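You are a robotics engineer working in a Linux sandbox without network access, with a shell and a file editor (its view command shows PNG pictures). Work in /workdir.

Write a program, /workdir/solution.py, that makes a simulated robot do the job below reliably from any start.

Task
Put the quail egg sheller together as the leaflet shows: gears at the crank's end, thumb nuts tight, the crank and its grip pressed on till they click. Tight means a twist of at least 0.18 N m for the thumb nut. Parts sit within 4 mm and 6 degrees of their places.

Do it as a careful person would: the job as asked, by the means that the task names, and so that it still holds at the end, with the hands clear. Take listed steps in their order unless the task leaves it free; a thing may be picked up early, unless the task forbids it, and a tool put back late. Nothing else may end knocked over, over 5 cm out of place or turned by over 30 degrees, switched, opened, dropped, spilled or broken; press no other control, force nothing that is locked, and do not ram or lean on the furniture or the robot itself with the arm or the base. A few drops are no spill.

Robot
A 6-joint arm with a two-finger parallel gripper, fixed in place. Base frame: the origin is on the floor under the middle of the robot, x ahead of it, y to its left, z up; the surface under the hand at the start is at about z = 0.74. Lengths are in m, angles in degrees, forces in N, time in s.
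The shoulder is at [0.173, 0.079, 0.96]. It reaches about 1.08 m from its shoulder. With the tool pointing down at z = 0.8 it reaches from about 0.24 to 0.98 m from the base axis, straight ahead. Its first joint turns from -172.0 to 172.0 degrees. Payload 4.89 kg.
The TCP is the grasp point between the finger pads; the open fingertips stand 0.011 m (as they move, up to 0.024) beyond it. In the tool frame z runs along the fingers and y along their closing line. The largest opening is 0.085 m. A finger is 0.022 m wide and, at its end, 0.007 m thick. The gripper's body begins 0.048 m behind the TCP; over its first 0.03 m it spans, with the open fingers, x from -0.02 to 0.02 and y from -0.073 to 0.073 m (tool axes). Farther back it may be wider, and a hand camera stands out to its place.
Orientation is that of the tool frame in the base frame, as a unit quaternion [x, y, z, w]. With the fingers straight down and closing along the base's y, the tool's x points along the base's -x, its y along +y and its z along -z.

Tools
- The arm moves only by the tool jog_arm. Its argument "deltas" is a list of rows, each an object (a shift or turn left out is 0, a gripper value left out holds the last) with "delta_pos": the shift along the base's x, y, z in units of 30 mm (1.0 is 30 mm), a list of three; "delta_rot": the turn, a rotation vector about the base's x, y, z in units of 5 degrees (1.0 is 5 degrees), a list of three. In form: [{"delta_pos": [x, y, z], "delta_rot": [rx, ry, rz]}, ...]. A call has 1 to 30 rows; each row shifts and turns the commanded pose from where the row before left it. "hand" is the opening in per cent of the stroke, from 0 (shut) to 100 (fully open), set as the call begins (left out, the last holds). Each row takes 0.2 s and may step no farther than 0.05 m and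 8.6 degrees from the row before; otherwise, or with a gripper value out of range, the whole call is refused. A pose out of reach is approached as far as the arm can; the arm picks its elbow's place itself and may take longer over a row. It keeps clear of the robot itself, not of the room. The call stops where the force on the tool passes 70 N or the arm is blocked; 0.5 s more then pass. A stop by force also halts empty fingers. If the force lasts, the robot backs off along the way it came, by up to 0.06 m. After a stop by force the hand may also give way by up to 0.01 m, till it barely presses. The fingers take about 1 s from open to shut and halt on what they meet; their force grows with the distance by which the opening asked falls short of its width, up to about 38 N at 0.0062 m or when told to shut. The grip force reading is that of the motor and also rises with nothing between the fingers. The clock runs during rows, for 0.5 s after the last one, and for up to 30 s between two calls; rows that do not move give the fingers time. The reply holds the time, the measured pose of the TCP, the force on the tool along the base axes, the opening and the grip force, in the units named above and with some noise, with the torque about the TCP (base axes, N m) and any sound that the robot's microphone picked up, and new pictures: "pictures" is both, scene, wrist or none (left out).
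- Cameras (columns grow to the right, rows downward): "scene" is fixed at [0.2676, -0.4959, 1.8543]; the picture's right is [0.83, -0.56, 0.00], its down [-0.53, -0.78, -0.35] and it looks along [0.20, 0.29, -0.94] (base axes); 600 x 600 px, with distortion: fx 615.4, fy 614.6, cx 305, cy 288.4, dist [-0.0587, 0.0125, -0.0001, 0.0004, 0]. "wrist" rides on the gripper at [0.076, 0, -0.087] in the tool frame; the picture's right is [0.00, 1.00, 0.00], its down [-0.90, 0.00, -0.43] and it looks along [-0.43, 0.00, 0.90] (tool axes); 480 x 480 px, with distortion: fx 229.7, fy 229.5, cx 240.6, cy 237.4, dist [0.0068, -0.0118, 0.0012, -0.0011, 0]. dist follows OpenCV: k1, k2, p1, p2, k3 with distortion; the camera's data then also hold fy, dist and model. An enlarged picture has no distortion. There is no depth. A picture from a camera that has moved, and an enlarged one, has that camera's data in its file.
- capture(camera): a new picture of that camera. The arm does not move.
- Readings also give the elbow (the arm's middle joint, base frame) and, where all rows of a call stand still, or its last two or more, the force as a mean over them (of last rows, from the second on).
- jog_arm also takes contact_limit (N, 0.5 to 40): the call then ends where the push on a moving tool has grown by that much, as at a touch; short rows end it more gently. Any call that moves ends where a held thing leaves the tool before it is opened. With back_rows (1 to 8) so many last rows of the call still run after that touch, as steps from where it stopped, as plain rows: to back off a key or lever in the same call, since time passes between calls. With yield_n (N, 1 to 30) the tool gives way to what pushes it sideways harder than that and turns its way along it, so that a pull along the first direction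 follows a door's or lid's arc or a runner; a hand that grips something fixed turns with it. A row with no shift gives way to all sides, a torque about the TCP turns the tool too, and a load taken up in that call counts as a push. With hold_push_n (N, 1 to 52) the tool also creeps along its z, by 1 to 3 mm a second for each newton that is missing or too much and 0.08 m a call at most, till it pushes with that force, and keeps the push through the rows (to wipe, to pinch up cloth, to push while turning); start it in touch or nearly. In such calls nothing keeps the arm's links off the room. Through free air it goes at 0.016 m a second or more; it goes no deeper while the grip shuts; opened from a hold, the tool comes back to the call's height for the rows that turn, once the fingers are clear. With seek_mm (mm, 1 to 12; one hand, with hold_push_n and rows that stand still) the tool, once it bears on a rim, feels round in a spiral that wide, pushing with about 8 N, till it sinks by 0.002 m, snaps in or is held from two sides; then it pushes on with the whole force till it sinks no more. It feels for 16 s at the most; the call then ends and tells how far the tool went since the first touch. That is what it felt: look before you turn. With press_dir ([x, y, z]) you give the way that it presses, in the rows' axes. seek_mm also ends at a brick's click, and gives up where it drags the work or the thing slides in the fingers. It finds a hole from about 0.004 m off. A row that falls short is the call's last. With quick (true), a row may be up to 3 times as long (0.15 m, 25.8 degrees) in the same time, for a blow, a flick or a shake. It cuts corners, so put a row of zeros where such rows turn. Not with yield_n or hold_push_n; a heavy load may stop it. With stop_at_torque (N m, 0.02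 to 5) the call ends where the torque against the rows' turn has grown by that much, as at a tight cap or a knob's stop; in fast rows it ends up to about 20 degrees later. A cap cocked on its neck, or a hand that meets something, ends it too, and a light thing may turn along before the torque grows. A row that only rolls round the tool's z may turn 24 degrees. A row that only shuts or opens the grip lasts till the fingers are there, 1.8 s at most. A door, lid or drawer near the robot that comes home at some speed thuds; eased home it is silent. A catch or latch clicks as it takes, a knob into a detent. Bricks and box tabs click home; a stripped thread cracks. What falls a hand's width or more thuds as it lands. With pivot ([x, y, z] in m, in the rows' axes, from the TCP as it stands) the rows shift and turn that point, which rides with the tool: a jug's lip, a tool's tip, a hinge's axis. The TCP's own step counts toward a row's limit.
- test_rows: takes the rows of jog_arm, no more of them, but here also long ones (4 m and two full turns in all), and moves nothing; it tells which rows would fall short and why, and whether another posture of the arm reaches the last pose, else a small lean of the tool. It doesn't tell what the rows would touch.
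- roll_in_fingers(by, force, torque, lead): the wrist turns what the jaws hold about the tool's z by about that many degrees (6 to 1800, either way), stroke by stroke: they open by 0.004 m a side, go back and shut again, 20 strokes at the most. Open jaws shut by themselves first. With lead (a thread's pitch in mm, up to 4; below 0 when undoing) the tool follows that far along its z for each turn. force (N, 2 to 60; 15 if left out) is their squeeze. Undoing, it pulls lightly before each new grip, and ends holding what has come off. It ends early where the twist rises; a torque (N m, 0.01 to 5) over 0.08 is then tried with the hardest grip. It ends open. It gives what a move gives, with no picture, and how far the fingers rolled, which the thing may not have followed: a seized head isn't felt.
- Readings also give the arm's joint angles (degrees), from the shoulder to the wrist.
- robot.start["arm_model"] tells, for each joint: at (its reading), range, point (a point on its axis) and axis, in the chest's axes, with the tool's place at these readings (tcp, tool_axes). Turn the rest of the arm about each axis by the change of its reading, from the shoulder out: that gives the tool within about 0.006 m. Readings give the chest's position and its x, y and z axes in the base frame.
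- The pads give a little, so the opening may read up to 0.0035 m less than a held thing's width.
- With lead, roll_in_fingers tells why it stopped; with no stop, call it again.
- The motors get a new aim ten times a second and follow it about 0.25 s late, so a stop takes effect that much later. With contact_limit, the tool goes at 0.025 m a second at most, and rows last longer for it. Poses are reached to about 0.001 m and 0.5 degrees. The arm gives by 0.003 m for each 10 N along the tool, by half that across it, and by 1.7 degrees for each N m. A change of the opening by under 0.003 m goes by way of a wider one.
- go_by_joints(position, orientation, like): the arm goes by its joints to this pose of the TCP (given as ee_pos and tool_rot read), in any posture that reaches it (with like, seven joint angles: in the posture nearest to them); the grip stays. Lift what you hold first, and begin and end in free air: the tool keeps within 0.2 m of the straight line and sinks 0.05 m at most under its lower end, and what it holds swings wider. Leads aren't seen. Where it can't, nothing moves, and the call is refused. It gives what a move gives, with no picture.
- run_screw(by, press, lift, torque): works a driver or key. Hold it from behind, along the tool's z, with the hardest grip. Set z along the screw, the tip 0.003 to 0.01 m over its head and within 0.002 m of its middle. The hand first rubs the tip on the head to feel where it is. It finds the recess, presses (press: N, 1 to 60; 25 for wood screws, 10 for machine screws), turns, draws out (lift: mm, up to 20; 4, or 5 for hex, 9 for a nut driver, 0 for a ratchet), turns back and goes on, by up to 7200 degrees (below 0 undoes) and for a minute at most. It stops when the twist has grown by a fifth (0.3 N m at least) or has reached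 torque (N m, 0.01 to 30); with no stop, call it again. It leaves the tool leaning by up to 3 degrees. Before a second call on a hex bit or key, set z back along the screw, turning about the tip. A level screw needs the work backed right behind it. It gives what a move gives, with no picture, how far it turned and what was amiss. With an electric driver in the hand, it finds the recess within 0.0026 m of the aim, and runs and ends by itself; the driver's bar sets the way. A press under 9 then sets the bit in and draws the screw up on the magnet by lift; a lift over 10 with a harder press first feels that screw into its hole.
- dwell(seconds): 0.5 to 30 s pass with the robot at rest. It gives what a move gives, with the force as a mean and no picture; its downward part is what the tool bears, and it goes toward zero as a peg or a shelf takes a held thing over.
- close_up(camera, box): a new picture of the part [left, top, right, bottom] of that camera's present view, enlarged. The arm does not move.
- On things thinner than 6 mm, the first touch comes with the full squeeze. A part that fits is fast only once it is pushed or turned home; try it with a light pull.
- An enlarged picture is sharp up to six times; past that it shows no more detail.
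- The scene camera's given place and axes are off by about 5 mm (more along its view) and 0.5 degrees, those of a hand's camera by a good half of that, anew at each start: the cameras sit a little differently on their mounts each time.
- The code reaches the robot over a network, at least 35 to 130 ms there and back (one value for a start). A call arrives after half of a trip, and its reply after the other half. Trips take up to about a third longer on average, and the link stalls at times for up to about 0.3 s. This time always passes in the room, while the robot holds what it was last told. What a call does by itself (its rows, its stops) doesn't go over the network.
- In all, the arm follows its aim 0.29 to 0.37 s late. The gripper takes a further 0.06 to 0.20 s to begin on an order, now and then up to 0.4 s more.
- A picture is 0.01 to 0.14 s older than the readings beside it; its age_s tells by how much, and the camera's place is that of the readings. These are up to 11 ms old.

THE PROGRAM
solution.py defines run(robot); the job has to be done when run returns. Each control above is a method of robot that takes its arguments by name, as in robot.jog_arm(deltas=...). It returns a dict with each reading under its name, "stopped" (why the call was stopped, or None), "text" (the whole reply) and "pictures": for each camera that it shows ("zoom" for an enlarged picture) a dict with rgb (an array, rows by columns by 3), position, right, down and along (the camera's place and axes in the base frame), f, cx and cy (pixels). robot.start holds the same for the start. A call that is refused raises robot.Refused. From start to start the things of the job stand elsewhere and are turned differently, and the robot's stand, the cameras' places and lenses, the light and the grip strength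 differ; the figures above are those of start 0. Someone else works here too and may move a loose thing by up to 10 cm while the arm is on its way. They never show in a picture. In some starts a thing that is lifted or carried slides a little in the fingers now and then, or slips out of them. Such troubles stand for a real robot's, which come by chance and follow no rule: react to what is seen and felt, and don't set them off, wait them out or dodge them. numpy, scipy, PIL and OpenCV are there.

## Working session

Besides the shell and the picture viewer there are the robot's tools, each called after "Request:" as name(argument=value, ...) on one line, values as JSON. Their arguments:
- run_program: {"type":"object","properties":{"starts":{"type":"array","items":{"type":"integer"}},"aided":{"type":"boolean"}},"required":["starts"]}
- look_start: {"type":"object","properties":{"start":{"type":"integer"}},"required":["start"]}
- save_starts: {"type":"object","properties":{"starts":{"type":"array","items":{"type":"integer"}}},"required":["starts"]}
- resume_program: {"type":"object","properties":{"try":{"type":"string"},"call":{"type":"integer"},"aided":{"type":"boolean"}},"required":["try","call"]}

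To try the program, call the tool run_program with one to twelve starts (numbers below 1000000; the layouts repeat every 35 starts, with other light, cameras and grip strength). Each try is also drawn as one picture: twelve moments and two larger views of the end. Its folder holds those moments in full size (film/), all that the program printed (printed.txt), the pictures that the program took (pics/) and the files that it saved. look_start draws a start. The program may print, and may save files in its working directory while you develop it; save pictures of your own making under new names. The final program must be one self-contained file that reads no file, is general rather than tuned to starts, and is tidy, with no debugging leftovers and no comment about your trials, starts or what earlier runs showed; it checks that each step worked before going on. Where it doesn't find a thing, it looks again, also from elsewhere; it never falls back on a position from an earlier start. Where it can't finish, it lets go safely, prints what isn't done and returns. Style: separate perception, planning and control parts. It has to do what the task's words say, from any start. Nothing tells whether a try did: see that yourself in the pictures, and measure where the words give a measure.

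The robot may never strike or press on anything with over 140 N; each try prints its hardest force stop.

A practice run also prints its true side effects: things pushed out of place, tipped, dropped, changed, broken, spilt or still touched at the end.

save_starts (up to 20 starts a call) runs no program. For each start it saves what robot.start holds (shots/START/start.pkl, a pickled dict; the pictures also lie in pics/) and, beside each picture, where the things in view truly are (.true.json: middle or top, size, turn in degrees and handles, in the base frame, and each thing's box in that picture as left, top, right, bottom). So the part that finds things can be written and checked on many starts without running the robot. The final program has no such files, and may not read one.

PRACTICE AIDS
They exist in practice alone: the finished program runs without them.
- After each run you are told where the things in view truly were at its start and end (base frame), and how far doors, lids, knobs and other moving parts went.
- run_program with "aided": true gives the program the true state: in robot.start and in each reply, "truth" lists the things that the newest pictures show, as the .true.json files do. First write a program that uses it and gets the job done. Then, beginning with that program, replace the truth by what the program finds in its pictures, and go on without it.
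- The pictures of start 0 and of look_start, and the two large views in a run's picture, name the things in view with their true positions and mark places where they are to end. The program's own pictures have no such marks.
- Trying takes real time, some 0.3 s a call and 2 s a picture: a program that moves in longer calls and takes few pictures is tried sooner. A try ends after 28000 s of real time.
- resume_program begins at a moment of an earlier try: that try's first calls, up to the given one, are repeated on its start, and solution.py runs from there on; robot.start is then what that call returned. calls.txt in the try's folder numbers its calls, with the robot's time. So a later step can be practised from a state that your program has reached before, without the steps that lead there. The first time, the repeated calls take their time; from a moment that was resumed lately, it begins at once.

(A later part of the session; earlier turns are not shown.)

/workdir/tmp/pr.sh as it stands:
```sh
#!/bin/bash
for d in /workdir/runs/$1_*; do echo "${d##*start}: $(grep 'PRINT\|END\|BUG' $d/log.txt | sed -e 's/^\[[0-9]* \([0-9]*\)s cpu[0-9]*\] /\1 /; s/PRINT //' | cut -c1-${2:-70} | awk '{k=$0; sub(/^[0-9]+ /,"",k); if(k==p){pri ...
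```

Request:
run_program(starts=[138,179,180,181,184,185,186,187,188,189,191,192], aided=true)

```text
start 138: the program ran to its end; ended at 1476 s after 647 calls; force stops 0; side effects: none; picture: runs/020_start138/film.png
truly, at the start (base frame, m): sheller frame middle [0.618, -0.163, 0.797], turned -91.0 degrees; rubber roller middle [0.4, 0.188, 0.761], turned 88.0 degrees; rubber roller middle [0.479, 0.168, 0.771], turned -92.0 degrees; feed spiral middle [0.533, 0.166, 0.771], turned -92.0 degrees; shell pan middle [0.596, 0.162, 0.759], turned -92.0 degrees; side pane middle [0.649, 0.16, 0.79], turned -92.0 degrees; side pane middle [0.681, 0.159, 0.79], turned -92.0 degrees; red sheller cover middle [0.635, -0.475, 0.762], turned -90.0 degrees; white hopper middle [0.456, -0.179, 0.761], turned 63.0 degrees; hopper stopper middle [0.455, -0.308, 0.753], turned -177.0 degrees; blue egg catcher middle [0.493, -0.663, 0.759], turned -131.0 degrees; worm shaft middle [0.55, -0.573, 0.81], turned -90.0 degrees; thumb nut middle [0.367, -0.365, 0.748], turned 106.0 degrees; thumb nut middle [0.39, -0.418, 0.75], turned 130.0 degrees; crank middle [0.448, -0.463, 0.762], turned -113.0 degrees; red crank grip middle [0.379, -0.594, 0.753], turned -126.0 degrees
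truly, at the end (base frame, m): sheller frame middle [0.618, -0.163, 0.797], turned -91.0 degrees; side pane middle [0.574, -0.185, 0.794], turned 89.0 degrees; red sheller cover middle [0.617, -0.195, 0.847], turned -91.0 degrees; white hopper middle [0.609, -0.207, 0.854], turned 31.0 degrees; hopper stopper middle [0.609, -0.208, 0.881], turned -161.0 degrees; blue egg catcher middle [0.62, -0.053, 0.773], turned -167.0 degrees; worm shaft middle [0.583, -0.291, 0.814], turned -68.0 degrees; thumb nut middle [0.655, -0.277, 0.848], turned 85.0 degrees; thumb nut middle [0.579, -0.094, 0.848], turned 100.0 degrees; crank middle [0.584, -0.308, 0.875], turned -89.0 degrees; red crank grip middle [0.584, -0.328, 0.885], turned -176.0 degrees; sheller leaflet middle [0.842, -0.188, 0.873], turned -93.0 degrees; crank board middle [0.551, -0.474, 0.756], turned -90.0 degrees

start 179: the program ran to its end; ended at 2149 s after 996 calls; force stops 0; side effects: none; picture: runs/020_start179/film.png
truly, at the start (base frame, m): sheller frame middle [0.564, -0.111, 0.797], turned 89.0 degrees; rubber roller middle [0.475, 0.193, 0.771], turned -89.0 degrees; rubber roller middle [0.525, 0.194, 0.771], turned -89.0 degrees; feed spiral middle [0.579, 0.195, 0.771], turned -89.0 degrees; shell pan middle [0.642, 0.195, 0.759], turned -89.0 degrees; side pane middle [0.695, 0.196, 0.79], turned -89.0 degrees; side pane middle [0.727, 0.197, 0.79], turned -89.0 degrees; red sheller cover middle [0.685, -0.425, 0.762], turned -90.0 degrees; white hopper middle [0.444, -0.114, 0.761], turned 42.0 degrees; hopper stopper middle [0.491, -0.61, 0.753], turned -65.0 degrees; blue egg catcher middle [0.44, -0.275, 0.759], turned 162.0 degrees; worm shaft middle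 [0.6, -0.523, 0.81], turned -90.0 degrees; thumb nut middle [0.466, -0.34, 0.758], turned 20.0 degrees; thumb nut middle [0.426, -0.471, 0.748], turned -173.0 degrees; crank middle [0.547, -0.493, 0.762], turned 92.0 degrees; red crank grip middle [0.428, -0.525, 0.753], turned 110.0 degrees
truly, at the end (base frame, m): sheller frame middle [0.564, -0.111, 0.797], turned 89.0 degrees; side pane middle [0.521, -0.088, 0.794], turned 90.0 degrees; red sheller cover middle [0.563, -0.079, 0.847], turned 90.0 degrees; white hopper middle [0.569, -0.067, 0.854], turned 106.0 degrees; hopper stopper middle [0.57, -0.067, 0.881], turned -9.0 degrees; blue egg catcher middle [0.563, -0.221, 0.773], turned 103.0 degrees; worm shaft middle [0.596, 0.017, 0.814], turned -26.0 degrees; thumb nut middle [0.525, 0.002, 0.848], turned 32.0 degrees; thumb nut middle [0.603, -0.18, 0.848], turned 136.0 degrees; crank middle [0.59, 0.033, 0.875], turned 109.0 degrees; red crank grip middle [0.762, 0.068, 0.749], turned 95.0 degrees; roller board middle [0.597, 0.194, 0.758], turned -89.0 degrees; sheller leaflet middle [0.887, -0.081, 0.873], turned -85.0 degrees

start 180: the program ran to its end; ended at 1365 s after 559 calls; force stops 0; side effects: none; picture: runs/020_start180/film.png
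truly, at the start (base frame, m): sheller frame middle [0.594, -0.222, 0.797], turned -96.0 degrees; rubber roller middle [0.397, 0.034, 0.761], turned -114.0 degrees; rubber roller middle [0.472, -0.189, 0.751], turned 88.0 degrees; feed spiral middle [0.516, 0.081, 0.771], turned -86.0 degrees; shell pan middle [0.579, 0.084, 0.759], turned -86.0 degrees; side pane middle [0.632, 0.088, 0.79], turned -86.0 degrees; side pane middle [0.664, 0.09, 0.79], turned -86.0 degrees; red sheller cover middle [0.635, -0.525, 0.762], turned -90.0 degrees; white hopper middle [0.389, -0.207, 0.761], turned -102.0 degrees; hopper stopper middle [0.563, -0.694, 0.753], turned -107.0 degrees; blue egg catcher middle [0.478, -0.672, 0.764], turned 79.0 degrees; worm shaft middle [0.55, -0.623, 0.81], turned -90.0 degrees; thumb nut middle [0.367, -0.359, 0.748], turned 172.0 degrees; thumb nut middle [0.379, -0.489, 0.748], turned 62.0 degrees; crank middle [0.468, -0.542, 0.762], turned -90.0 degrees; red crank grip middle [0.433, -0.507, 0.763], turned -94.0 degrees
truly, at the end (base frame, m): sheller frame middle [0.593, -0.222, 0.797], turned -96.0 degrees; side pane middle [0.548, -0.24, 0.794], turned 84.0 degrees; red sheller cover middle [0.591, -0.254, 0.847], turned -96.0 degrees; white hopper middle [0.584, -0.266, 0.854], turned -143.0 degrees; hopper stopper middle [0.584, -0.266, 0.881], turned -81.0 degrees; blue egg catcher middle [0.606, -0.112, 0.773], turned 36.0 degrees; worm shaft middle [0.549, -0.346, 0.814], turned -73.0 degrees; thumb nut middle [0.621, -0.338, 0.848], turned 154.0 degrees; thumb nut middle [0.561, -0.15, 0.848], turned 22.0 degrees; crank middle [0.548, -0.364, 0.875], turned -96.0 degrees; red crank grip middle [0.546, -0.383, 0.885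], turned -108.0 degrees; sheller leaflet middle [0.849, -0.266, 0.873], turned -94.0 degrees; crank board middle [0.55, -0.525, 0.756], turned -90.0 degrees

start 181: the program ran to its end; ended at 1290 s after 507 calls; force stops 0; side effects: none; picture: runs/020_start181/film.png
truly, at the start (base frame, m): sheller frame middle [0.607, -0.214, 0.797], turned -6.0 degrees; rubber roller middle [0.529, 0.113, 0.771], turned -88.0 degrees; rubber roller middle [0.579, 0.114, 0.771], turned -88.0 degrees; feed spiral middle [0.633, 0.116, 0.771], turned -88.0 degrees; shell pan middle [0.696, 0.117, 0.759], turned -88.0 degrees; side pane middle [0.749, 0.118, 0.79], turned -88.0 degrees; side pane middle [0.781, 0.119, 0.79], turned -88.0 degrees; red sheller cover middle [0.735, -0.525, 0.762], turned -90.0 degrees; white hopper middle [0.501, -0.359, 0.761], turned -146.0 degrees; hopper stopper middle [0.634, -0.451, 0.763], turned -162.0 degrees; blue egg catcher middle [0.553, -0.705, 0.759], turned -49.0 degrees; worm shaft middle [0.65, -0.623, 0.81], turned -90.0 degrees; thumb nut middle [0.597, -0.381, 0.748], turned -128.0 degrees; thumb nut middle [0.503, -0.477, 0.758], turned 1.0 degrees; crank middle [0.568, -0.541, 0.762], turned -90.0 degrees; red crank grip middle [0.522, -0.547, 0.763], turned -90.0 degrees
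truly, at the end (base frame, m): sheller frame middle [0.606, -0.214, 0.797], turned -6.0 degrees; side pane middle [0.624, -0.259, 0.794], turned 174.0 degrees; red sheller cover middle [0.638, -0.218, 0.847], turned -6.0 degrees; white hopper middle [0.65, -0.225, 0.854], turned -126.0 degrees; hopper stopper middle [0.649, -0.225, 0.881], turned -149.0 degrees; blue egg catcher middle [0.496, -0.204, 0.773], turned 4.0 degrees; worm shaft middle [0.731, -0.259, 0.814], turned -60.0 degrees; thumb nut middle [0.534, -0.247, 0.848], turned -89.0 degrees; thumb nut middle [0.722, -0.185, 0.848], turned -180.0 degrees; crank middle [0.747, -0.26, 0.875], turned -2.0 degrees; red crank grip middle [0.767, -0.261, 0.885], turned -45.0 degrees; sheller leaflet middle [0.947, -0.165, 0.873], turned -95.0 degrees; crank board middle [0.65, -0.525, 0.756], turned -90.0 degrees

start 184: the program ran to its end; ended at 2075 s after 1030 calls; force stops 0; side effects: none; picture: runs/020_start184/film.png
truly, at the start (base frame, m): sheller frame middle [0.718, -0.224, 0.797], turned -84.0 degrees; rubber roller middle [0.49, 0.099, 0.761], turned -115.0 degrees; rubber roller middle [0.572, -0.198, 0.751], turned 86.0 degrees; feed spiral middle [0.617, 0.107, 0.771], turned -88.0 degrees; shell pan middle [0.68, 0.109, 0.759], turned -88.0 degrees; side pane middle [0.732, 0.111, 0.79], turned -88.0 degrees; side pane middle [0.764, 0.113, 0.79], turned -88.0 degrees; red sheller cover middle [0.735, -0.525, 0.762], turned -90.0 degrees; white hopper middle [0.501, -0.265, 0.761], turned 116.0 degrees; hopper stopper middle [0.625, -0.52, 0.763], turned -90.0 degrees; blue egg catcher middle [0.594, -0.683, 0.759], turned 139.0 degrees; worm shaft middle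 [0.65, -0.623, 0.81], turned -90.0 degrees; thumb nut middle [0.561, -0.368, 0.748], turned 139.0 degrees; thumb nut middle [0.507, -0.494, 0.758], turned -99.0 degrees; crank middle [0.547, -0.595, 0.762], turned 153.0 degrees; red crank grip middle [0.469, -0.531, 0.753], turned 89.0 degrees
truly, at the end (base frame, m): sheller frame middle [0.718, -0.224, 0.797], turned -84.0 degrees; side pane middle [0.677, -0.251, 0.794], turned 96.0 degrees; red sheller cover middle [0.722, -0.256, 0.847], turned -84.0 degrees; white hopper middle [0.716, -0.268, 0.854], turned 76.0 degrees; hopper stopper middle [0.716, -0.269, 0.881], turned -77.0 degrees; blue egg catcher middle [0.707, -0.114, 0.773], turned 120.0 degrees; worm shaft middle [0.699, -0.355, 0.814], turned -63.0 degrees; thumb nut middle [0.671, -0.16, 0.848], turned 180.0 degrees; thumb nut middle [0.769, -0.332, 0.848], turned -106.0 degrees; crank middle [0.701, -0.373, 0.875], turned -86.0 degrees; red crank grip middle [0.702, -0.392, 0.884], turned 48.0 degrees; crank board middle [0.65, -0.525, 0.756], turned -90.0 degrees; sheller leaflet middle [0.925, -0.193, 0.873], turned -87.0 degrees

start 185: the program ran to its end; ended at 1337 s after 562 calls; force stops 0; side effects: none; picture: runs/020_start185/film.png
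truly, at the start (base frame, m): sheller frame middle [0.708, -0.113, 0.797], turned -88.0 degrees; rubber roller middle [0.514, 0.202, 0.771], turned -95.0 degrees; rubber roller middle [0.528, -0.069, 0.751], turned 80.0 degrees; feed spiral middle [0.618, 0.193, 0.771], turned -95.0 degrees; shell pan middle [0.68, 0.186, 0.759], turned -95.0 degrees; side pane middle [0.733, 0.181, 0.79], turned -95.0 degrees; side pane middle [0.765, 0.178, 0.79], turned -95.0 degrees; red sheller cover middle [0.735, -0.425, 0.762], turned -90.0 degrees; white hopper middle [0.535, -0.222, 0.761], turned -75.0 degrees; hopper stopper middle [0.629, -0.46, 0.763], turned -123.0 degrees; blue egg catcher middle [0.484, -0.479, 0.765], turned -155.0 degrees; worm shaft middle [0.65, -0.523, 0.81], turned -90.0 degrees; thumb nut middle [0.526, -0.317, 0.758], turned -67.0 degrees; thumb nut middle [0.481, -0.376, 0.748], turned -20.0 degrees; crank middle [0.568, -0.441, 0.762], turned -90.0 degrees; red crank grip middle [0.469, -0.547, 0.753], turned -178.0 degrees
truly, at the end (base frame, m): sheller frame middle [0.707, -0.113, 0.797], turned -88.0 degrees; side pane middle [0.665, -0.137, 0.794], turned 92.0 degrees; red sheller cover middle [0.707, -0.146, 0.847], turned -88.0 degrees; white hopper middle [0.701, -0.158, 0.854], turned -113.0 degrees; hopper stopper middle [0.701, -0.157, 0.881], turned -99.0 degrees; blue egg catcher middle [0.704, -0.003, 0.773], turned 168.0 degrees; worm shaft middle [0.678, -0.243, 0.814], turned -72.0 degrees; thumb nut middle [0.665, -0.046, 0.848], turned -65.0 degrees; thumb nut middle [0.75, -0.225, 0.848], turned -65.0 degrees; crank middle [0.679, -0.26, 0.875], turned -86.0 degrees; red crank grip middle [0.68, -0.28, 0.884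], turned 131.0 degrees; sheller leaflet middle [0.939, -0.076, 0.873], turned -87.0 degrees; crank board middle [0.65, -0.425, 0.756], turned -90.0 degrees

start 186: the program ran to its end; ended at 1251 s after 507 calls; force stops 0; side effects: none; picture: runs/020_start186/film.png
truly, at the start (base frame, m): sheller frame middle [0.607, -0.153, 0.797], turned -19.0 degrees; rubber roller middle [0.483, 0.121, 0.771], turned -90.0 degrees; rubber roller middle [0.43, 0.132, 0.751], turned -96.0 degrees; feed spiral middle [0.587, 0.121, 0.771], turned -90.0 degrees; shell pan middle [0.65, 0.12, 0.759], turned -90.0 degrees; side pane middle [0.703, 0.12, 0.79], turned -90.0 degrees; side pane middle [0.735, 0.12, 0.79], turned -90.0 degrees; red sheller cover middle [0.685, -0.475, 0.762], turned -90.0 degrees; white hopper middle [0.583, -0.467, 0.771], turned 117.0 degrees; hopper stopper middle [0.518, -0.302, 0.753], turned 83.0 degrees; blue egg catcher middle [0.475, -0.634, 0.759], turned -98.0 degrees; worm shaft middle [0.6, -0.573, 0.81], turned -90.0 degrees; thumb nut middle [0.414, -0.367, 0.748], turned -66.0 degrees; thumb nut middle [0.472, -0.471, 0.758], turned -108.0 degrees; crank middle [0.501, -0.566, 0.762], turned -14.0 degrees; red crank grip middle [0.42, -0.533, 0.753], turned -119.0 degrees
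truly, at the end (base frame, m): sheller frame middle [0.607, -0.153, 0.797], turned -19.0 degrees; side pane middle [0.613, -0.2, 0.794], turned 161.0 degrees; red sheller cover middle [0.637, -0.163, 0.847], turned -20.0 degrees; white hopper middle [0.647, -0.174, 0.854], turned 139.0 degrees; hopper stopper middle [0.646, -0.173, 0.881], turned 90.0 degrees; blue egg catcher middle [0.502, -0.117, 0.773], turned -66.0 degrees; worm shaft middle [0.717, -0.226, 0.814], turned -69.0 degrees; thumb nut middle [0.726, -0.152, 0.848], turned -71.0 degrees; thumb nut middle [0.529, -0.168, 0.848], turned -114.0 degrees; crank middle [0.734, -0.231, 0.875], turned -18.0 degrees; red crank grip middle [0.753, -0.237, 0.885], turned -125.0 degrees; sheller leaflet middle [0.875, -0.175, 0.873], turned -90.0 degrees; crank board middle [0.6, -0.475, 0.756], turned -90.0 degrees

start 187: the program ran to its end; ended at 2602 s after 1366 calls; force stops 0; side effects: sh grip on the floor; picture: runs/020_start187/film.png
truly, at the start (base frame, m): sheller frame middle [0.719, -0.071, 0.797], turned -98.0 degrees; rubber roller middle [0.514, 0.223, 0.771], turned -85.0 degrees; rubber roller middle [0.564, 0.228, 0.771], turned -85.0 degrees; feed spiral middle [0.618, 0.233, 0.771], turned -85.0 degrees; shell pan middle [0.681, 0.238, 0.759], turned -85.0 degrees; side pane middle [0.733, 0.243, 0.79], turned -85.0 degrees; side pane middle [0.765, 0.246, 0.79], turned -85.0 degrees; red sheller cover middle [0.735, -0.375, 0.762], turned -90.0 degrees; white hopper middle [0.533, -0.198, 0.761], turned -133.0 degrees; hopper stopper middle [0.627, -0.551, 0.753], turned 142.0 degrees; blue egg catcher middle [0.509, -0.497, 0.769], turned 175.0 degrees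; worm shaft middle [0.65, -0.473, 0.81], turned -90.0 degrees; thumb nut middle [0.483, -0.27, 0.748], turned -14.0 degrees; thumb nut middle [0.554, -0.349, 0.758], turned -70.0 degrees; crank middle [0.595, -0.46, 0.762], turned -84.0 degrees; red crank grip middle [0.461, -0.42, 0.753], turned 152.0 degrees
truly, at the end (base frame, m): sheller frame middle [0.718, -0.071, 0.797], turned -98.0 degrees; side pane middle [0.673, -0.087, 0.794], turned -98.0 degrees; red sheller cover middle [0.715, -0.103, 0.847], turned -98.0 degrees; white hopper middle [0.707, -0.114, 0.854], turned -82.0 degrees; hopper stopper middle [0.707, -0.114, 0.881], turned -179.0 degrees; blue egg catcher middle [0.734, 0.039, 0.773], turned -63.0 degrees; worm shaft middle [0.67, -0.194, 0.814], turned -49.0 degrees; thumb nut middle [0.688, 0.003, 0.848], turned -37.0 degrees; thumb nut middle [0.743, -0.188, 0.848], turned -72.0 degrees; crank middle [0.675, -0.211, 0.874], turned -74.0 degrees; sheller leaflet middle [0.955, -0.133, 0.873], turned -90.0 degrees; crank board middle [0.65, -0.375, 0.756], turned -90.0 degrees

start 188: the program ran to its end; ended at 1350 s after 553 calls; force stops 0; side effects: none; picture: runs/020_start188/film.png
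truly, at the start (base frame, m): sheller frame middle [0.669, -0.268, 0.797], turned -91.0 degrees; rubber roller middle [0.468, 0.018, 0.771], turned -83.0 degrees; rubber roller middle [0.517, 0.024, 0.771], turned -83.0 degrees; feed spiral middle [0.571, 0.031, 0.771], turned -83.0 degrees; shell pan middle [0.634, 0.037, 0.759], turned -83.0 degrees; side pane middle [0.686, 0.044, 0.79], turned -83.0 degrees; side pane middle [0.718, 0.047, 0.79], turned -83.0 degrees; red sheller cover middle [0.685, -0.575, 0.762], turned -90.0 degrees; white hopper middle [0.502, -0.353, 0.761], turned -42.0 degrees; hopper stopper middle [0.67, -0.739, 0.753], turned -162.0 degrees; blue egg catcher middle [0.544, -0.493, 0.769], turned -175.0 degrees; worm shaft middle [0.6, -0.673, 0.81], turned -90.0 degrees; thumb nut middle [0.459, -0.45, 0.758], turned -36.0 degrees; thumb nut middle [0.488, -0.54, 0.758], turned -90.0 degrees; crank middle [0.518, -0.592, 0.762], turned -90.0 degrees; red crank grip middle [0.428, -0.561, 0.753], turned 59.0 degrees
truly, at the end (base frame, m): sheller frame middle [0.669, -0.268, 0.797], turned -91.0 degrees; side pane middle [0.626, -0.29, 0.794], turned -91.0 degrees; red sheller cover middle [0.669, -0.3, 0.847], turned -91.0 degrees; white hopper middle [0.663, -0.312, 0.854], turned -73.0 degrees; hopper stopper middle [0.663, -0.312, 0.881], turned -138.0 degrees; blue egg catcher middle [0.67, -0.156, 0.773], turned 142.0 degrees; worm shaft middle [0.636, -0.396, 0.814], turned -71.0 degrees; thumb nut middle [0.708, -0.381, 0.848], turned -53.0 degrees; thumb nut middle [0.63, -0.199, 0.848], turned -88.0 degrees; crank middle [0.636, -0.413, 0.875], turned -92.0 degrees; red crank grip middle [0.635, -0.433, 0.885],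 turned 7.0 degrees; sheller leaflet middle [0.904, -0.309, 0.873], turned -99.0 degrees; crank board middle [0.6, -0.575, 0.756], turned -90.0 degrees

start 189: the program ran to its end; ended at 1396 s after 604 calls; force stops 0; side effects: none; picture: runs/020_start189/film.png
truly, at the start (base frame, m): sheller frame middle [0.708, -0.18, 0.797], turned -88.0 degrees; rubber roller middle [0.527, 0.109, 0.771], turned -91.0 degrees; rubber roller middle [0.577, 0.108, 0.771], turned -91.0 degrees; feed spiral middle [0.51, -0.14, 0.753], turned 96.0 degrees; shell pan middle [0.694, 0.105, 0.759], turned -91.0 degrees; side pane middle [0.747, 0.105, 0.79], turned -91.0 degrees; side pane middle [0.779, 0.104, 0.79], turned -91.0 degrees; red sheller cover middle [0.735, -0.475, 0.762], turned -90.0 degrees; white hopper middle [0.521, -0.314, 0.761], turned 89.0 degrees; hopper stopper middle [0.619, -0.667, 0.753], turned -8.0 degrees; blue egg catcher middle [0.634, -0.376, 0.769], turned 4.0 degrees; worm shaft middle [0.65, -0.573, 0.81], turned -90.0 degrees; thumb nut middle [0.477, -0.37, 0.748], turned -84.0 degrees; thumb nut middle [0.473, -0.422, 0.748], turned 91.0 degrees; crank middle [0.542, -0.5, 0.762], turned 143.0 degrees; red crank grip middle [0.469, -0.551, 0.753], turned 140.0 degrees
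truly, at the end (base frame, m): sheller frame middle [0.708, -0.18, 0.797], turned -88.0 degrees; side pane middle [0.666, -0.205, 0.794], turned 92.0 degrees; red sheller cover middle [0.709, -0.211, 0.847], turned -88.0 degrees; white hopper middle [0.704, -0.223, 0.854], turned 64.0 degrees; hopper stopper middle [0.704, -0.223, 0.881], turned 21.0 degrees; blue egg catcher middle [0.704, -0.07, 0.773], turned -56.0 degrees; worm shaft middle [0.681, -0.309, 0.814], turned -79.0 degrees; thumb nut middle [0.665, -0.113, 0.848], turned -126.0 degrees; thumb nut middle [0.752, -0.291, 0.848], turned 45.0 degrees; crank middle [0.682, -0.326, 0.875], turned -88.0 degrees; red crank grip middle [0.683, -0.345, 0.885], turned 91.0 degrees; crank board middle [0.65, -0.475, 0.756], turned -90.0 degrees; sheller leaflet middle [0.92, -0.123, 0.873], turned -90.0 degrees

start 191: the program ran to its end; ended at 1467 s after 615 calls; force stops 0; side effects: none; picture: runs/020_start191/film.png
truly, at the start (base frame, m): sheller frame middle [0.687, -0.177, 0.797], turned -90.0 degrees; rubber roller middle [0.513, 0.138, 0.771], turned -84.0 degrees; rubber roller middle [0.562, 0.143, 0.771], turned -84.0 degrees; feed spiral middle [0.616, 0.148, 0.771], turned -84.0 degrees; shell pan middle [0.679, 0.154, 0.759], turned -84.0 degrees; side pane middle [0.732, 0.159, 0.79], turned -84.0 degrees; side pane middle [0.763, 0.163, 0.79], turned -84.0 degrees; red sheller cover middle [0.735, -0.475, 0.762], turned -90.0 degrees; white hopper middle [0.495, -0.186, 0.761], turned -155.0 degrees; hopper stopper middle [0.484, -0.303, 0.753], turned 45.0 degrees; blue egg catcher middle [0.627, -0.482, 0.769], turned -78.0 degrees; worm shaft middle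 [0.65, -0.573, 0.81], turned -90.0 degrees; thumb nut middle [0.569, -0.41, 0.758], turned -50.0 degrees; thumb nut middle [0.506, -0.426, 0.758], turned -19.0 degrees; crank middle [0.478, -0.494, 0.758], turned 171.0 degrees; red crank grip middle [0.459, -0.598, 0.753], turned 79.0 degrees
truly, at the end (base frame, m): sheller frame middle [0.686, -0.177, 0.797], turned -90.0 degrees; side pane middle [0.643, -0.199, 0.794], turned 90.0 degrees; red sheller cover middle [0.685, -0.209, 0.847], turned -90.0 degrees; white hopper middle [0.679, -0.222, 0.854], turned 162.0 degrees; hopper stopper middle [0.678, -0.222, 0.881], turned 68.0 degrees; blue egg catcher middle [0.687, -0.066, 0.773], turned -132.0 degrees; worm shaft middle [0.654, -0.305, 0.814], turned -70.0 degrees; thumb nut middle [0.646, -0.108, 0.848], turned -80.0 degrees; thumb nut middle [0.726, -0.289, 0.848], turned -21.0 degrees; crank middle [0.654, -0.323, 0.875], turned -87.0 degrees; red crank grip middle [0.655, -0.342, 0.885], turned 60.0 degrees; sheller leaflet middle [0.948, -0.134, 0.873], turned -81.0 degrees; crank board middle [0.65, -0.475, 0.756], turned -90.0 degrees

start 192: the program ran to its end; ended at 1366 s after 557 calls; force stops 0; side effects: none; picture: runs/020_start192/film.png
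truly, at the start (base frame, m): sheller frame middle [0.618, -0.168, 0.797], turned -85.0 degrees; rubber roller middle [0.462, 0.162, 0.771], turned -90.0 degrees; rubber roller middle [0.512, 0.162, 0.771], turned -90.0 degrees; feed spiral middle [0.566, 0.162, 0.771], turned -90.0 degrees; shell pan middle [0.629, 0.161, 0.759], turned -90.0 degrees; side pane middle [0.682, 0.162, 0.79], turned -90.0 degrees; side pane middle [0.714, 0.162, 0.79], turned -90.0 degrees; red sheller cover middle [0.685, -0.475, 0.762], turned -90.0 degrees; white hopper middle [0.582, -0.408, 0.771], turned 9.0 degrees; hopper stopper middle [0.436, -0.553, 0.759], turned 6.0 degrees; blue egg catcher middle [0.434, -0.257, 0.759], turned -9.0 degrees; worm shaft middle [0.6, -0.573, 0.81], turned -90.0 degrees; thumb nut middle [0.423, -0.37, 0.748], turned 68.0 degrees; thumb nut middle [0.522, -0.456, 0.758], turned -100.0 degrees; crank middle [0.518, -0.579, 0.762], turned -79.0 degrees; red crank grip middle [0.425, -0.478, 0.749], turned 85.0 degrees
truly, at the end (base frame, m): sheller frame middle [0.618, -0.168, 0.797], turned -85.0 degrees; rubber roller middle [0.632, -0.192, 0.788], turned -85.0 degrees; rubber roller middle [0.608, -0.196, 0.788], turned -85.0 degrees; feed spiral middle [0.646, -0.191, 0.814], turned -85.0 degrees; side pane middle [0.577, -0.194, 0.794], turned 95.0 degrees; red sheller cover middle [0.62, -0.199, 0.847], turned -85.0 degrees; white hopper middle [0.614, -0.212, 0.854], turned -17.0 degrees; hopper stopper middle [0.615, -0.211, 0.881], turned 37.0 degrees; blue egg catcher middle [0.608, -0.057, 0.773], turned -67.0 degrees; worm shaft middle [0.597, -0.298, 0.814], turned -74.0 degrees; thumb nut middle [0.668, -0.276, 0.848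], turned 7.0 degrees; thumb nut middle [0.571, -0.103, 0.848], turned -110.0 degrees; crank middle [0.599, -0.315, 0.875], turned -84.0 degrees; red crank grip middle [0.601, -0.335, 0.885], turned -53.0 degrees; crank board middle [0.6, -0.475, 0.756], turned -90.0 degrees; sheller leaflet middle [0.901, -0.138, 0.873], turned -101.0 degrees
```

```bash
cd /workdir && tmp/pr.sh 020 60 | sed 's/ \/[^|]*|/ |/' | cut -c1-900
```

```text
138:  | 0 variant D | 1476 The sheller is put together. | 1476 END cpu 170 wall 2685 MB 328
179:  | 0 variant C | 1338 grip: it does not sit in its place++ | 1809 grip: there is no way to take hold of it+++++ | 2149 Stopped: the grip could not be fitted. Not done: grip. | 2149 END cpu 370 wall 4062 MB 324
180:  | 0 variant A | 156 pan: it cannot be fitted as it lies in the fingers | 534 second pane: it has slipped out of the fingers | 1365 The sheller is put together. | 1365 END cpu 161 wall 2525 MB 335
181:  | 0 variant A | 1290 The sheller is put together. | 1290 END cpu 150 wall 2450 MB 327
184:  | 0 variant B | 471 second pane: it has slipped out of the fingers++ | 1329 hopper: it has slipped out of the fingers | 1680 grip: it does not sit in its place++++ | 2075 The sheller is put together. | 2075 END cpu 386 wall 4039 MB 333
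185:  | 0 variant A | 146 pan: it cannot be fitted as it lies in the fingers | 1337 The sheller is put together. | 1337 END cpu 150 wall 2352 MB 327
186:  | 0 variant A | 1251 The sheller is put together. | 1251 END cpu 152 wall 2307 MB 333
187:  | 0 variant C | 595 first nut: the nut has been moved | 1347 grip: it does not sit in its place+ | 1810 grip: the grip is not to be found++++ | 2602 dev stop | 2602 END cpu 550 wall 4519 MB 356
188:  | 0 variant B | 1259 grip: it does not sit in its place | 1349 The sheller is put together. | 1349 END cpu 166 wall 2429 MB 328
189:  | 0 variant D | 1396 The sheller is put together. | 1396 END cpu 169 wall 2496 MB 333
191:  | 0 variant D | 1466 The sheller is put together. | 1466 END cpu 164 wall 2583 MB 333
192:  | 0 variant B | 1276 grip: it does not sit in its place | 1366 The sheller is put together. | 1366 END cpu 172 wall 2439 MB 316
```

```bash
cd /workdir && for r in 179 187 184; do echo "=== $r"; awk '/======== grip/{f=1} f{print}' runs/020_start$r/log.txt | grep "hold_push\|line_up\|lower\|sits\|PRINT\|study\|turn_crank\|TOUCH\|to_seat\|HOOK" | sed -e 's/^\[[0-9]* \([0-9]*\)s cpu[0-9]*\]/\1s/; s/  */ /g; s/\[ /[/g; s/ \]/]/g; s/ => / /; s/ T \[[^]]*\]//' | cut -c1-140 | head -34; done
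```

```text
=== 179
1245s study True grip q0.84 c[427.5 -525.2 753.6] yaw -18.9 up[0. 0. 57.3] true-est [0.5 0.2 -0.6] tilt 0 yaw 110.0
1245s to_seat width 17.9 gcost 0.0 [427.5 -525.2 772.3] lean[0. -0.] yaw -4 open 36 rise 0 cost 1.9 -> [595.9 53.5 903.3] lean[-0.4 -0.] yaw
1267s line_up True seat change [0.1 -0.2 0.] r[-0.2 -0.1 -0.8]
1267s lower to [596.1 52.1 895.5] ((16.5,), 4, 18.5)
1274s . jog_ 18 [-0.2 -0. -47.5] {'contact_limit': 4} -> [594.9 52.7 910.8] F [0.5 -0.2 0.3] gap 17.7 j-82.2 row 16: TOUCH
1274s lower True grip calls 2 off [-1.2 0.6 15.3]
1276s . jog_ 8 [0. 0. 0.] {'hold_push_n': 8} -> [595.2 53.1 910.3] F [-0.9 0.7 6.9] gap 17.7 j-82.1 
1293s . jog_ 8 [0. 0. 0.] {'hold_push_n': 14, 'seek_mm': 3} -> [593.3 52.7 910.3] F [-0.3 0.4 8.] gap 17.7 j-85.5 the tool went since the fi
1310s . jog_ 8 [0. 0. 0.] {'hold_push_n': 20, 'seek_mm': 3} -> [591.5 51.7 910.4] F [-0.3 0.1 8.] gap 17.7 j-83.3 the tool went since the fi
1327s . jog_ 8 [0. 0. 0.] {'hold_push_n': 24, 'seek_mm': 3} -> [590.1 50.6 910.1] F [-0.7 1.1 8.7] gap 17.7 j-83.3 the tool went since the f
1338s sits False grip q0.07 off [1.5 0.7 0.2] r[0. -0.1 0.] true-est [155.1 -119.7 -135.7] tilt 90 yaw 24.0
1338s PRINT grip: it does not sit in its place
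1380s study False grip q0.35 c[607.5 17.1 844.8] yaw -151.0 up[51.9 -20.3 -13.3] true-est [143.5 -82.1 -95.8] tilt 90 yaw 24.0
1421s study True grip q0.74 c[751. -64.8 748.8] yaw 10.2 up[57.1 -4.4 1.1] true-est [-0. -0.2 0.2] tilt 90 yaw 24.0
1429s sits True crank q0.45 off [0.6 0.8 0.7] r[-0.2 0.2 0.3] true-est [-5. -1.1 0.1] tilt 1 yaw 108.0
1429s to_seat None
1461s lower to [631. -391.9 775.2] ((5,), -12, 3)
1468s . jog_ 22 [0.1 0. -51.7] {'contact_limit': 4} -> [630.6 -391.2 776.] F [0. 0.1 1.3] gap 17.9 j19.1 row 19: TOUCH
1468s lower True grip calls 2 off [-0.4 0.7 0.8]
1479s study True grip q0.81 c[630.2 -369.6 763.7] yaw -2.0 up[0. -0. 57.3] true-est [-0.2 0.6 -0.7] tilt 0 yaw 75.0
1479s to_seat width 17.9 gcost 0.0 [630.2 -369.6 782.4] lean[-0. -0.] yaw -32 open 36 rise 0 cost 1.3 -> [595. 53.7 903.1] lean[-0.2 -0.2] y
1500s line_up True seat change [0. -0.3 0.1] r[-0.1 -0. -0.6]
1500s lower to [596.3 54.2 904.1] ((16.5,), 4, 18.5)
1507s . jog_ 18 [0.1 0. -38.5] {'contact_limit': 4} -> [596.6 53.7 910.6] F [-0.5 0.1 0.4] gap 17.4 j-67.9 row 18: TOUCH
1507s lower True grip calls 2 off [0.3 -0.5 6.5]
1510s . jog_ 8 [0. 0. 0.] {'hold_push_n': 8} -> [597.3 54.2 910.2] F [-1. 0.5 7.4] gap 17.4 j-67.8 
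1512s . jog_ 8 [0. 0. 0.] {'hold_push_n': 14} -> [597.2 54.1 910.1] F [-1.1 2.4 13.3] gap 17.4 j-67.9 
1514s . jog_ 8 [0. 0. 0.] {'hold_push_n': 20} -> [597.3 54.3 909.9] F [-2.3 2.2 19.3] gap 17.4 j-67.8 
1517s . jog_ 8 [0. 0. 0.] {'hold_push_n': 24} -> [597.6 54.3 909.8] F [-2.9 3.5 23.4] gap 17.4 j-67.7 
1531s sits False grip q0.08 off [2.3 1. 0.] r[-0.1 -0. 0.] true-est [33.2 9.3 -131.5] tilt 122 yaw 72.0
1531s PRINT grip: it does not sit in its place
1572s study True grip q0.70 c[627.9 64.3 753.3] yaw -164.5 up[45.6 -16.5 -30.5] true-est [0.1 0.7 -0.3] tilt 122 yaw 72.0
1580s sits True crank q0.44 off [0.4 1.1 0.8] r[-0.1 0.2 -0.1] true-est [-5.2 -0.9 0.] tilt 1 yaw 109.0
1580s to_seat None
=== 187
1294s study True grip q0.80 c[460.7 -420.1 753.5] yaw 87.9 up[-0. -0. 57.3] true-est [0.3 0.1 -0.5] tilt 0 yaw 152.0
1294s to_seat width 17.9 gcost 0.0 [460.7 -420.1 772.2] lean[-0. -0.] yaw -32 open 36 rise 0 cost 1.3 -> [663.9 -230.5 903.5] lean[0.2 -0.5]
1315s line_up True seat change [-0.5 0.9 0.1] r[0.1 -0.2 1.1]
1315s lower to [665.2 -228.6 903.3] ((16.5,), 4, 18.5)
1322s . jog_ 18 [0.1 0.2 -38.4] {'contact_limit': 4} -> [665.8 -228.8 910.9] F [-0.9 -0.3 0.6] gap 17.6 j34.2 row 18: TOUCH
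1322s lower True grip calls 2 off [0.6 -0.2 7.6]
1325s . jog_ 8 [0. 0. 0.] {'hold_push_n': 8} -> [666.2 -228.9 910.6] F [-0.3 -0.9 7.5] gap 17.6 j33.6 
1327s . jog_ 8 [0. 0. 0.] {'hold_push_n': 14} -> [666.4 -229.1 910.2] F [-0.4 -0.2 13.2] gap 17.6 j33.5 
1329s . jog_ 8 [0. 0. 0.] {'hold_push_n': 20} -> [666.6 -229.2 910.] F [-0.4 1.2 18.8] gap 17.6 j33.4 
1332s . jog_ 8 [0. 0. 0.] {'hold_push_n': 24} -> [666.9 -229.2 909.8] F [-1.3 1.6 23.] gap 17.6 j33.4 
1347s sits False grip q0.07 off [1.1 0.5 0.2] r[-0.2 -0.1 0.] true-est [-130.7 10.7 -136.1] tilt 90 yaw 96.0
1347s PRINT grip: it does not sit in its place
1392s study False grip q0.54 c[664.5 -199.3 840.2] yaw -43.1 up[-35.1 -21. 40.1] true-est [-129.5 -20.7 -91.2] tilt 90 yaw 96.0
1434s study True grip q0.71 c[535. -219.6 749.5] yaw -85.5 up[46.9 -32.9 1.5] true-est [0. -0.4 -0.5] tilt 90 yaw 96.0
1442s sits True crank q0.37 off [1.1 1.2 0.8] r[-0.1 0.2 0.3] true-est [5.6 0.2 -1.2] tilt 1 yaw -78.0
1442s to_seat None
1480s lower to [525.5 -198.8 771.3] ((5,), -12, 3)
1486s . jog_ 23 [-0.3 0.1 -52.1] {'contact_limit': 4} -> [525.3 -198. 771.8] F [0.1 -1.2 0.5] gap 17.8 j51.3 row 18: TOUCH
1486s lower True grip calls 2 off [-0.2 0.8 0.5]
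1497s study True grip q0.68 c[526.6 -198.9 749.3] yaw 27.3 up[57.2 2.6 1.3] true-est [0.4 -0.1 -0.3] tilt 90 yaw 0.0
1497s to_seat None
1532s lower to [509.5 -190.5 769.1] ((5,), -12, 3)
1539s . jog_ 23 [-0.2 0.2 -52.4] {'contact_limit': 4} -> [510.2 -190.3 769.5] F [-1.2 -0.1 0.9] gap 17.8 j-9.7 row 20: TOUCH
1539s lower True grip calls 2 off [0.7 0.2 0.4]
1551s study True grip q0.77 c[525.9 -199.7 753.6] yaw -1.9 up[0. 0. 57.3] true-est [0.1 -0.3 -0.6] tilt 0 yaw 27.0
1551s to_seat width 17.9 gcost 0.0 [525.9 -199.7 772.3] lean[0. -0.] yaw -17 open 36 rise 0 cost 1.3 -> [665.7 -230.7 903.3] lean[0.3 -0.3] 
1570s line_up True seat change [0.5 2. -0.] r[0. -0.1 3.]
1570s lower to [668.3 -230.5 902.7] ((16.5,), 4, 18.5)
1577s . jog_ 18 [0.1 -0.2 -38.4] {'contact_limit': 4} -> [668.8 -230.7 910.7] F [0. 0.9 -0.4] gap 17.5 j32.0 row 18: TOUCH
1577s lower True grip calls 2 off [0.5 -0.2 8.]
1580s . jog_ 8 [0. 0. 0.] {'hold_push_n': 8} -> [668.8 -230.6 910.4] F [0.4 -1.4 7.2] gap 17.5 j32.0 
1582s . jog_ 8 [0. 0. 0.] {'hold_push_n': 14} -> [669.1 -230.6 910.2] F [-0.6 -1. 13.6] gap 17.5 j32.0 
1584s . jog_ 8 [0. 0. 0.] {'hold_push_n': 20} -> [669. -231.1 910.] F [-0.7 0.5 19.1] gap 17.5 j31.9 
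1587s . jog_ 8 [0. 0. 0.] {'hold_push_n': 24} -> [669.2 -231.1 909.9] F [-1.2 1.4 23.4] gap 17.5 j31.8 
=== 184
1635s study True grip q0.89 c[469.6 -530.6 753.7] yaw -17.5 up[0. 0. 57.3] true-est [-0.6 -0.4 -0.7] tilt 0 yaw 89.0
1635s to_seat width 17.9 gcost 0.0 [469.6 -530.6 772.4] lean[-0. -0.] yaw -17 open 36 rise 0 cost 1.6 -> [702.9 -391. 903.4] lean[0. -0.] ya
1653s line_up True seat change [0.5 0.1 0.2] r[-0.3 0. 0.1]
1653s lower to [702.7 -391.5 903.9] ((16.5,), 4, 18.5)
1661s lower True grip calls 2 off [0.3 -0.4 4.4]
1663s . jog_ 8 [0. 0. 0.] {'hold_push_n': 8} -> [703.6 -392.3 902.8] F [0.1 -0.1 6.2] gap 17.5 j12.5 heard: snap
1664s HOOK offset
1680s sits False grip q0.79 off [-0.6 -7.3 -0.1] r[0.9 -0.1 0.] true-est [-0.6 -0.5 0.1] tilt 1 yaw 52.0
1680s PRINT grip: it does not sit in its place
1702s study True grip q0.85 c[695.6 -391.4 885.] yaw -80.4 up[-0.3 0.3 57.3] true-est [-0.6 -0.6 0.] tilt 1 yaw 52.0
1702s to_seat width 17.9 gcost 0.0 [695.5 -391.5 903.7] lean[0.4 -0.2] yaw 40 open 36 rise 0 cost 2.3 -> [703.2 -391.4 903.6] lean[-0. 0.3] 
1718s . jog_ 8 [0. 0. 0.] {'hold_push_n': 8} -> [696.3 -391.9 903.7] F [-0.1 -0.9 7.3] gap 18.0 j-81.7 
1720s . jog_ 8 [0. 0. 0.] {'hold_push_n': 14} -> [696.5 -392.1 903.5] F [-0.2 -0.8 13.4] gap 18.0 j-81.8 
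1722s . jog_ 8 [0. 0. 0.] {'hold_push_n': 20} -> [697. -391.9 900.3] F [-0.8 0. 17.9] gap 18.0 j-81.8 
1725s . jog_ 8 [0. 0. 0.] {'hold_push_n': 24} -> [697.1 -391.9 894.7] F [-1.3 0.9 20.7] gap 18.0 j-81.9 
1740s sits False grip q0.84 off [-0.6 -6.4 -0.1] r[-0. 0.6 0.] true-est [0.3 -0.4 0.2] tilt 1 yaw 47.0
1740s PRINT grip: it does not sit in its place
1763s study True grip q0.83 c[696.7 -391.7 884.7] yaw -138.6 up[-0.1 -0.6 57.3] true-est [0.3 -0.3 0.3] tilt 1 yaw 47.0
1763s to_seat width 17.9 gcost 2.0 [696.8 -391.9 908.4] lean[0.5 0.3] yaw -34 open 36 rise 0 cost 1.5 -> [703.3 -391.5 908.6] lean[-0. 0.3] 
1777s . jog_ 8 [0. 0. 0.] {'hold_push_n': 8} -> [697.3 -392.8 909.8] F [-0.2 -1.2 7.3] gap 17.5 j-8.3 
1779s . jog_ 8 [0. 0. 0.] {'hold_push_n': 14} -> [697.9 -393. 909.5] F [-0.6 -1.1 13.5] gap 17.5 j-8.3 
1781s . jog_ 8 [0. 0. 0.] {'hold_push_n': 20} -> [698. -393.1 906.5] F [-0.6 0.1 17.9] gap 17.5 j-8.3 
1784s . jog_ 8 [0. 0. 0.] {'hold_push_n': 24} -> [697.9 -393.3 901.6] F [-0.5 0.4 20.9] gap 17.5 j-8.3 
1802s sits False grip q0.85 off [-0.6 -7. 0.2] r[0.4 0.7 0.] true-est [-0.1 -0.2 -0.1] tilt 1 yaw 40.0
1802s PRINT grip: it does not sit in its place
1853s study True grip q0.83 c[696.1 -391.3 884.8] yaw -89.1 up[-0.5 -0.2 57.3] true-est [-0.1 -0.7 0.2] tilt 1 yaw 40.0
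1853s to_seat width 17.9 gcost 2.0 [696.2 -391.5 908.6] lean[0.5 0.2] yaw -29 open 36 rise 0 cost 1.5 -> [703.5 -391.6 908.5] lean[-0. 0.3] 
1867s . jog_ 8 [0. 0. 0.] {'hold_push_n': 8} -> [697.6 -392.4 907.5] F [-0.4 -1.7 7.1] gap 17.9 j-13.0 
1869s . jog_ 8 [0. 0. 0.] {'hold_push_n': 14} -> [697.4 -392.8 907.2] F [-0.3 -3. 13.1] gap 17.9 j-13.0 
1871s . jog_ 8 [0. 0. 0.] {'hold_push_n': 20} -> [697.6 -392.9 905.9] F [-0.5 -2.9 18.4] gap 17.3 j-13.0 
1873s . jog_ 8 [0. 0. 0.] {'hold_push_n': 24} -> [697.8 -393.1 903.3] F [-0.3 -1.6 22.1] gap 17.3 j-13.0 
1888s sits False grip q0.85 off [-0.8 -6.9 0.5] r[-0.5 1. -0.] true-est [-0.6 -0.3 -0.3] tilt 1 yaw 43.0
1888s PRINT grip: it does not sit in its place
1939s study True grip q0.85 c[696.9 -391.8 884.6] yaw -86.0 up[-0.9 -0.3 57.3] true-est [-0.9 -0.2 0.4] tilt 1 yaw 43.0
```

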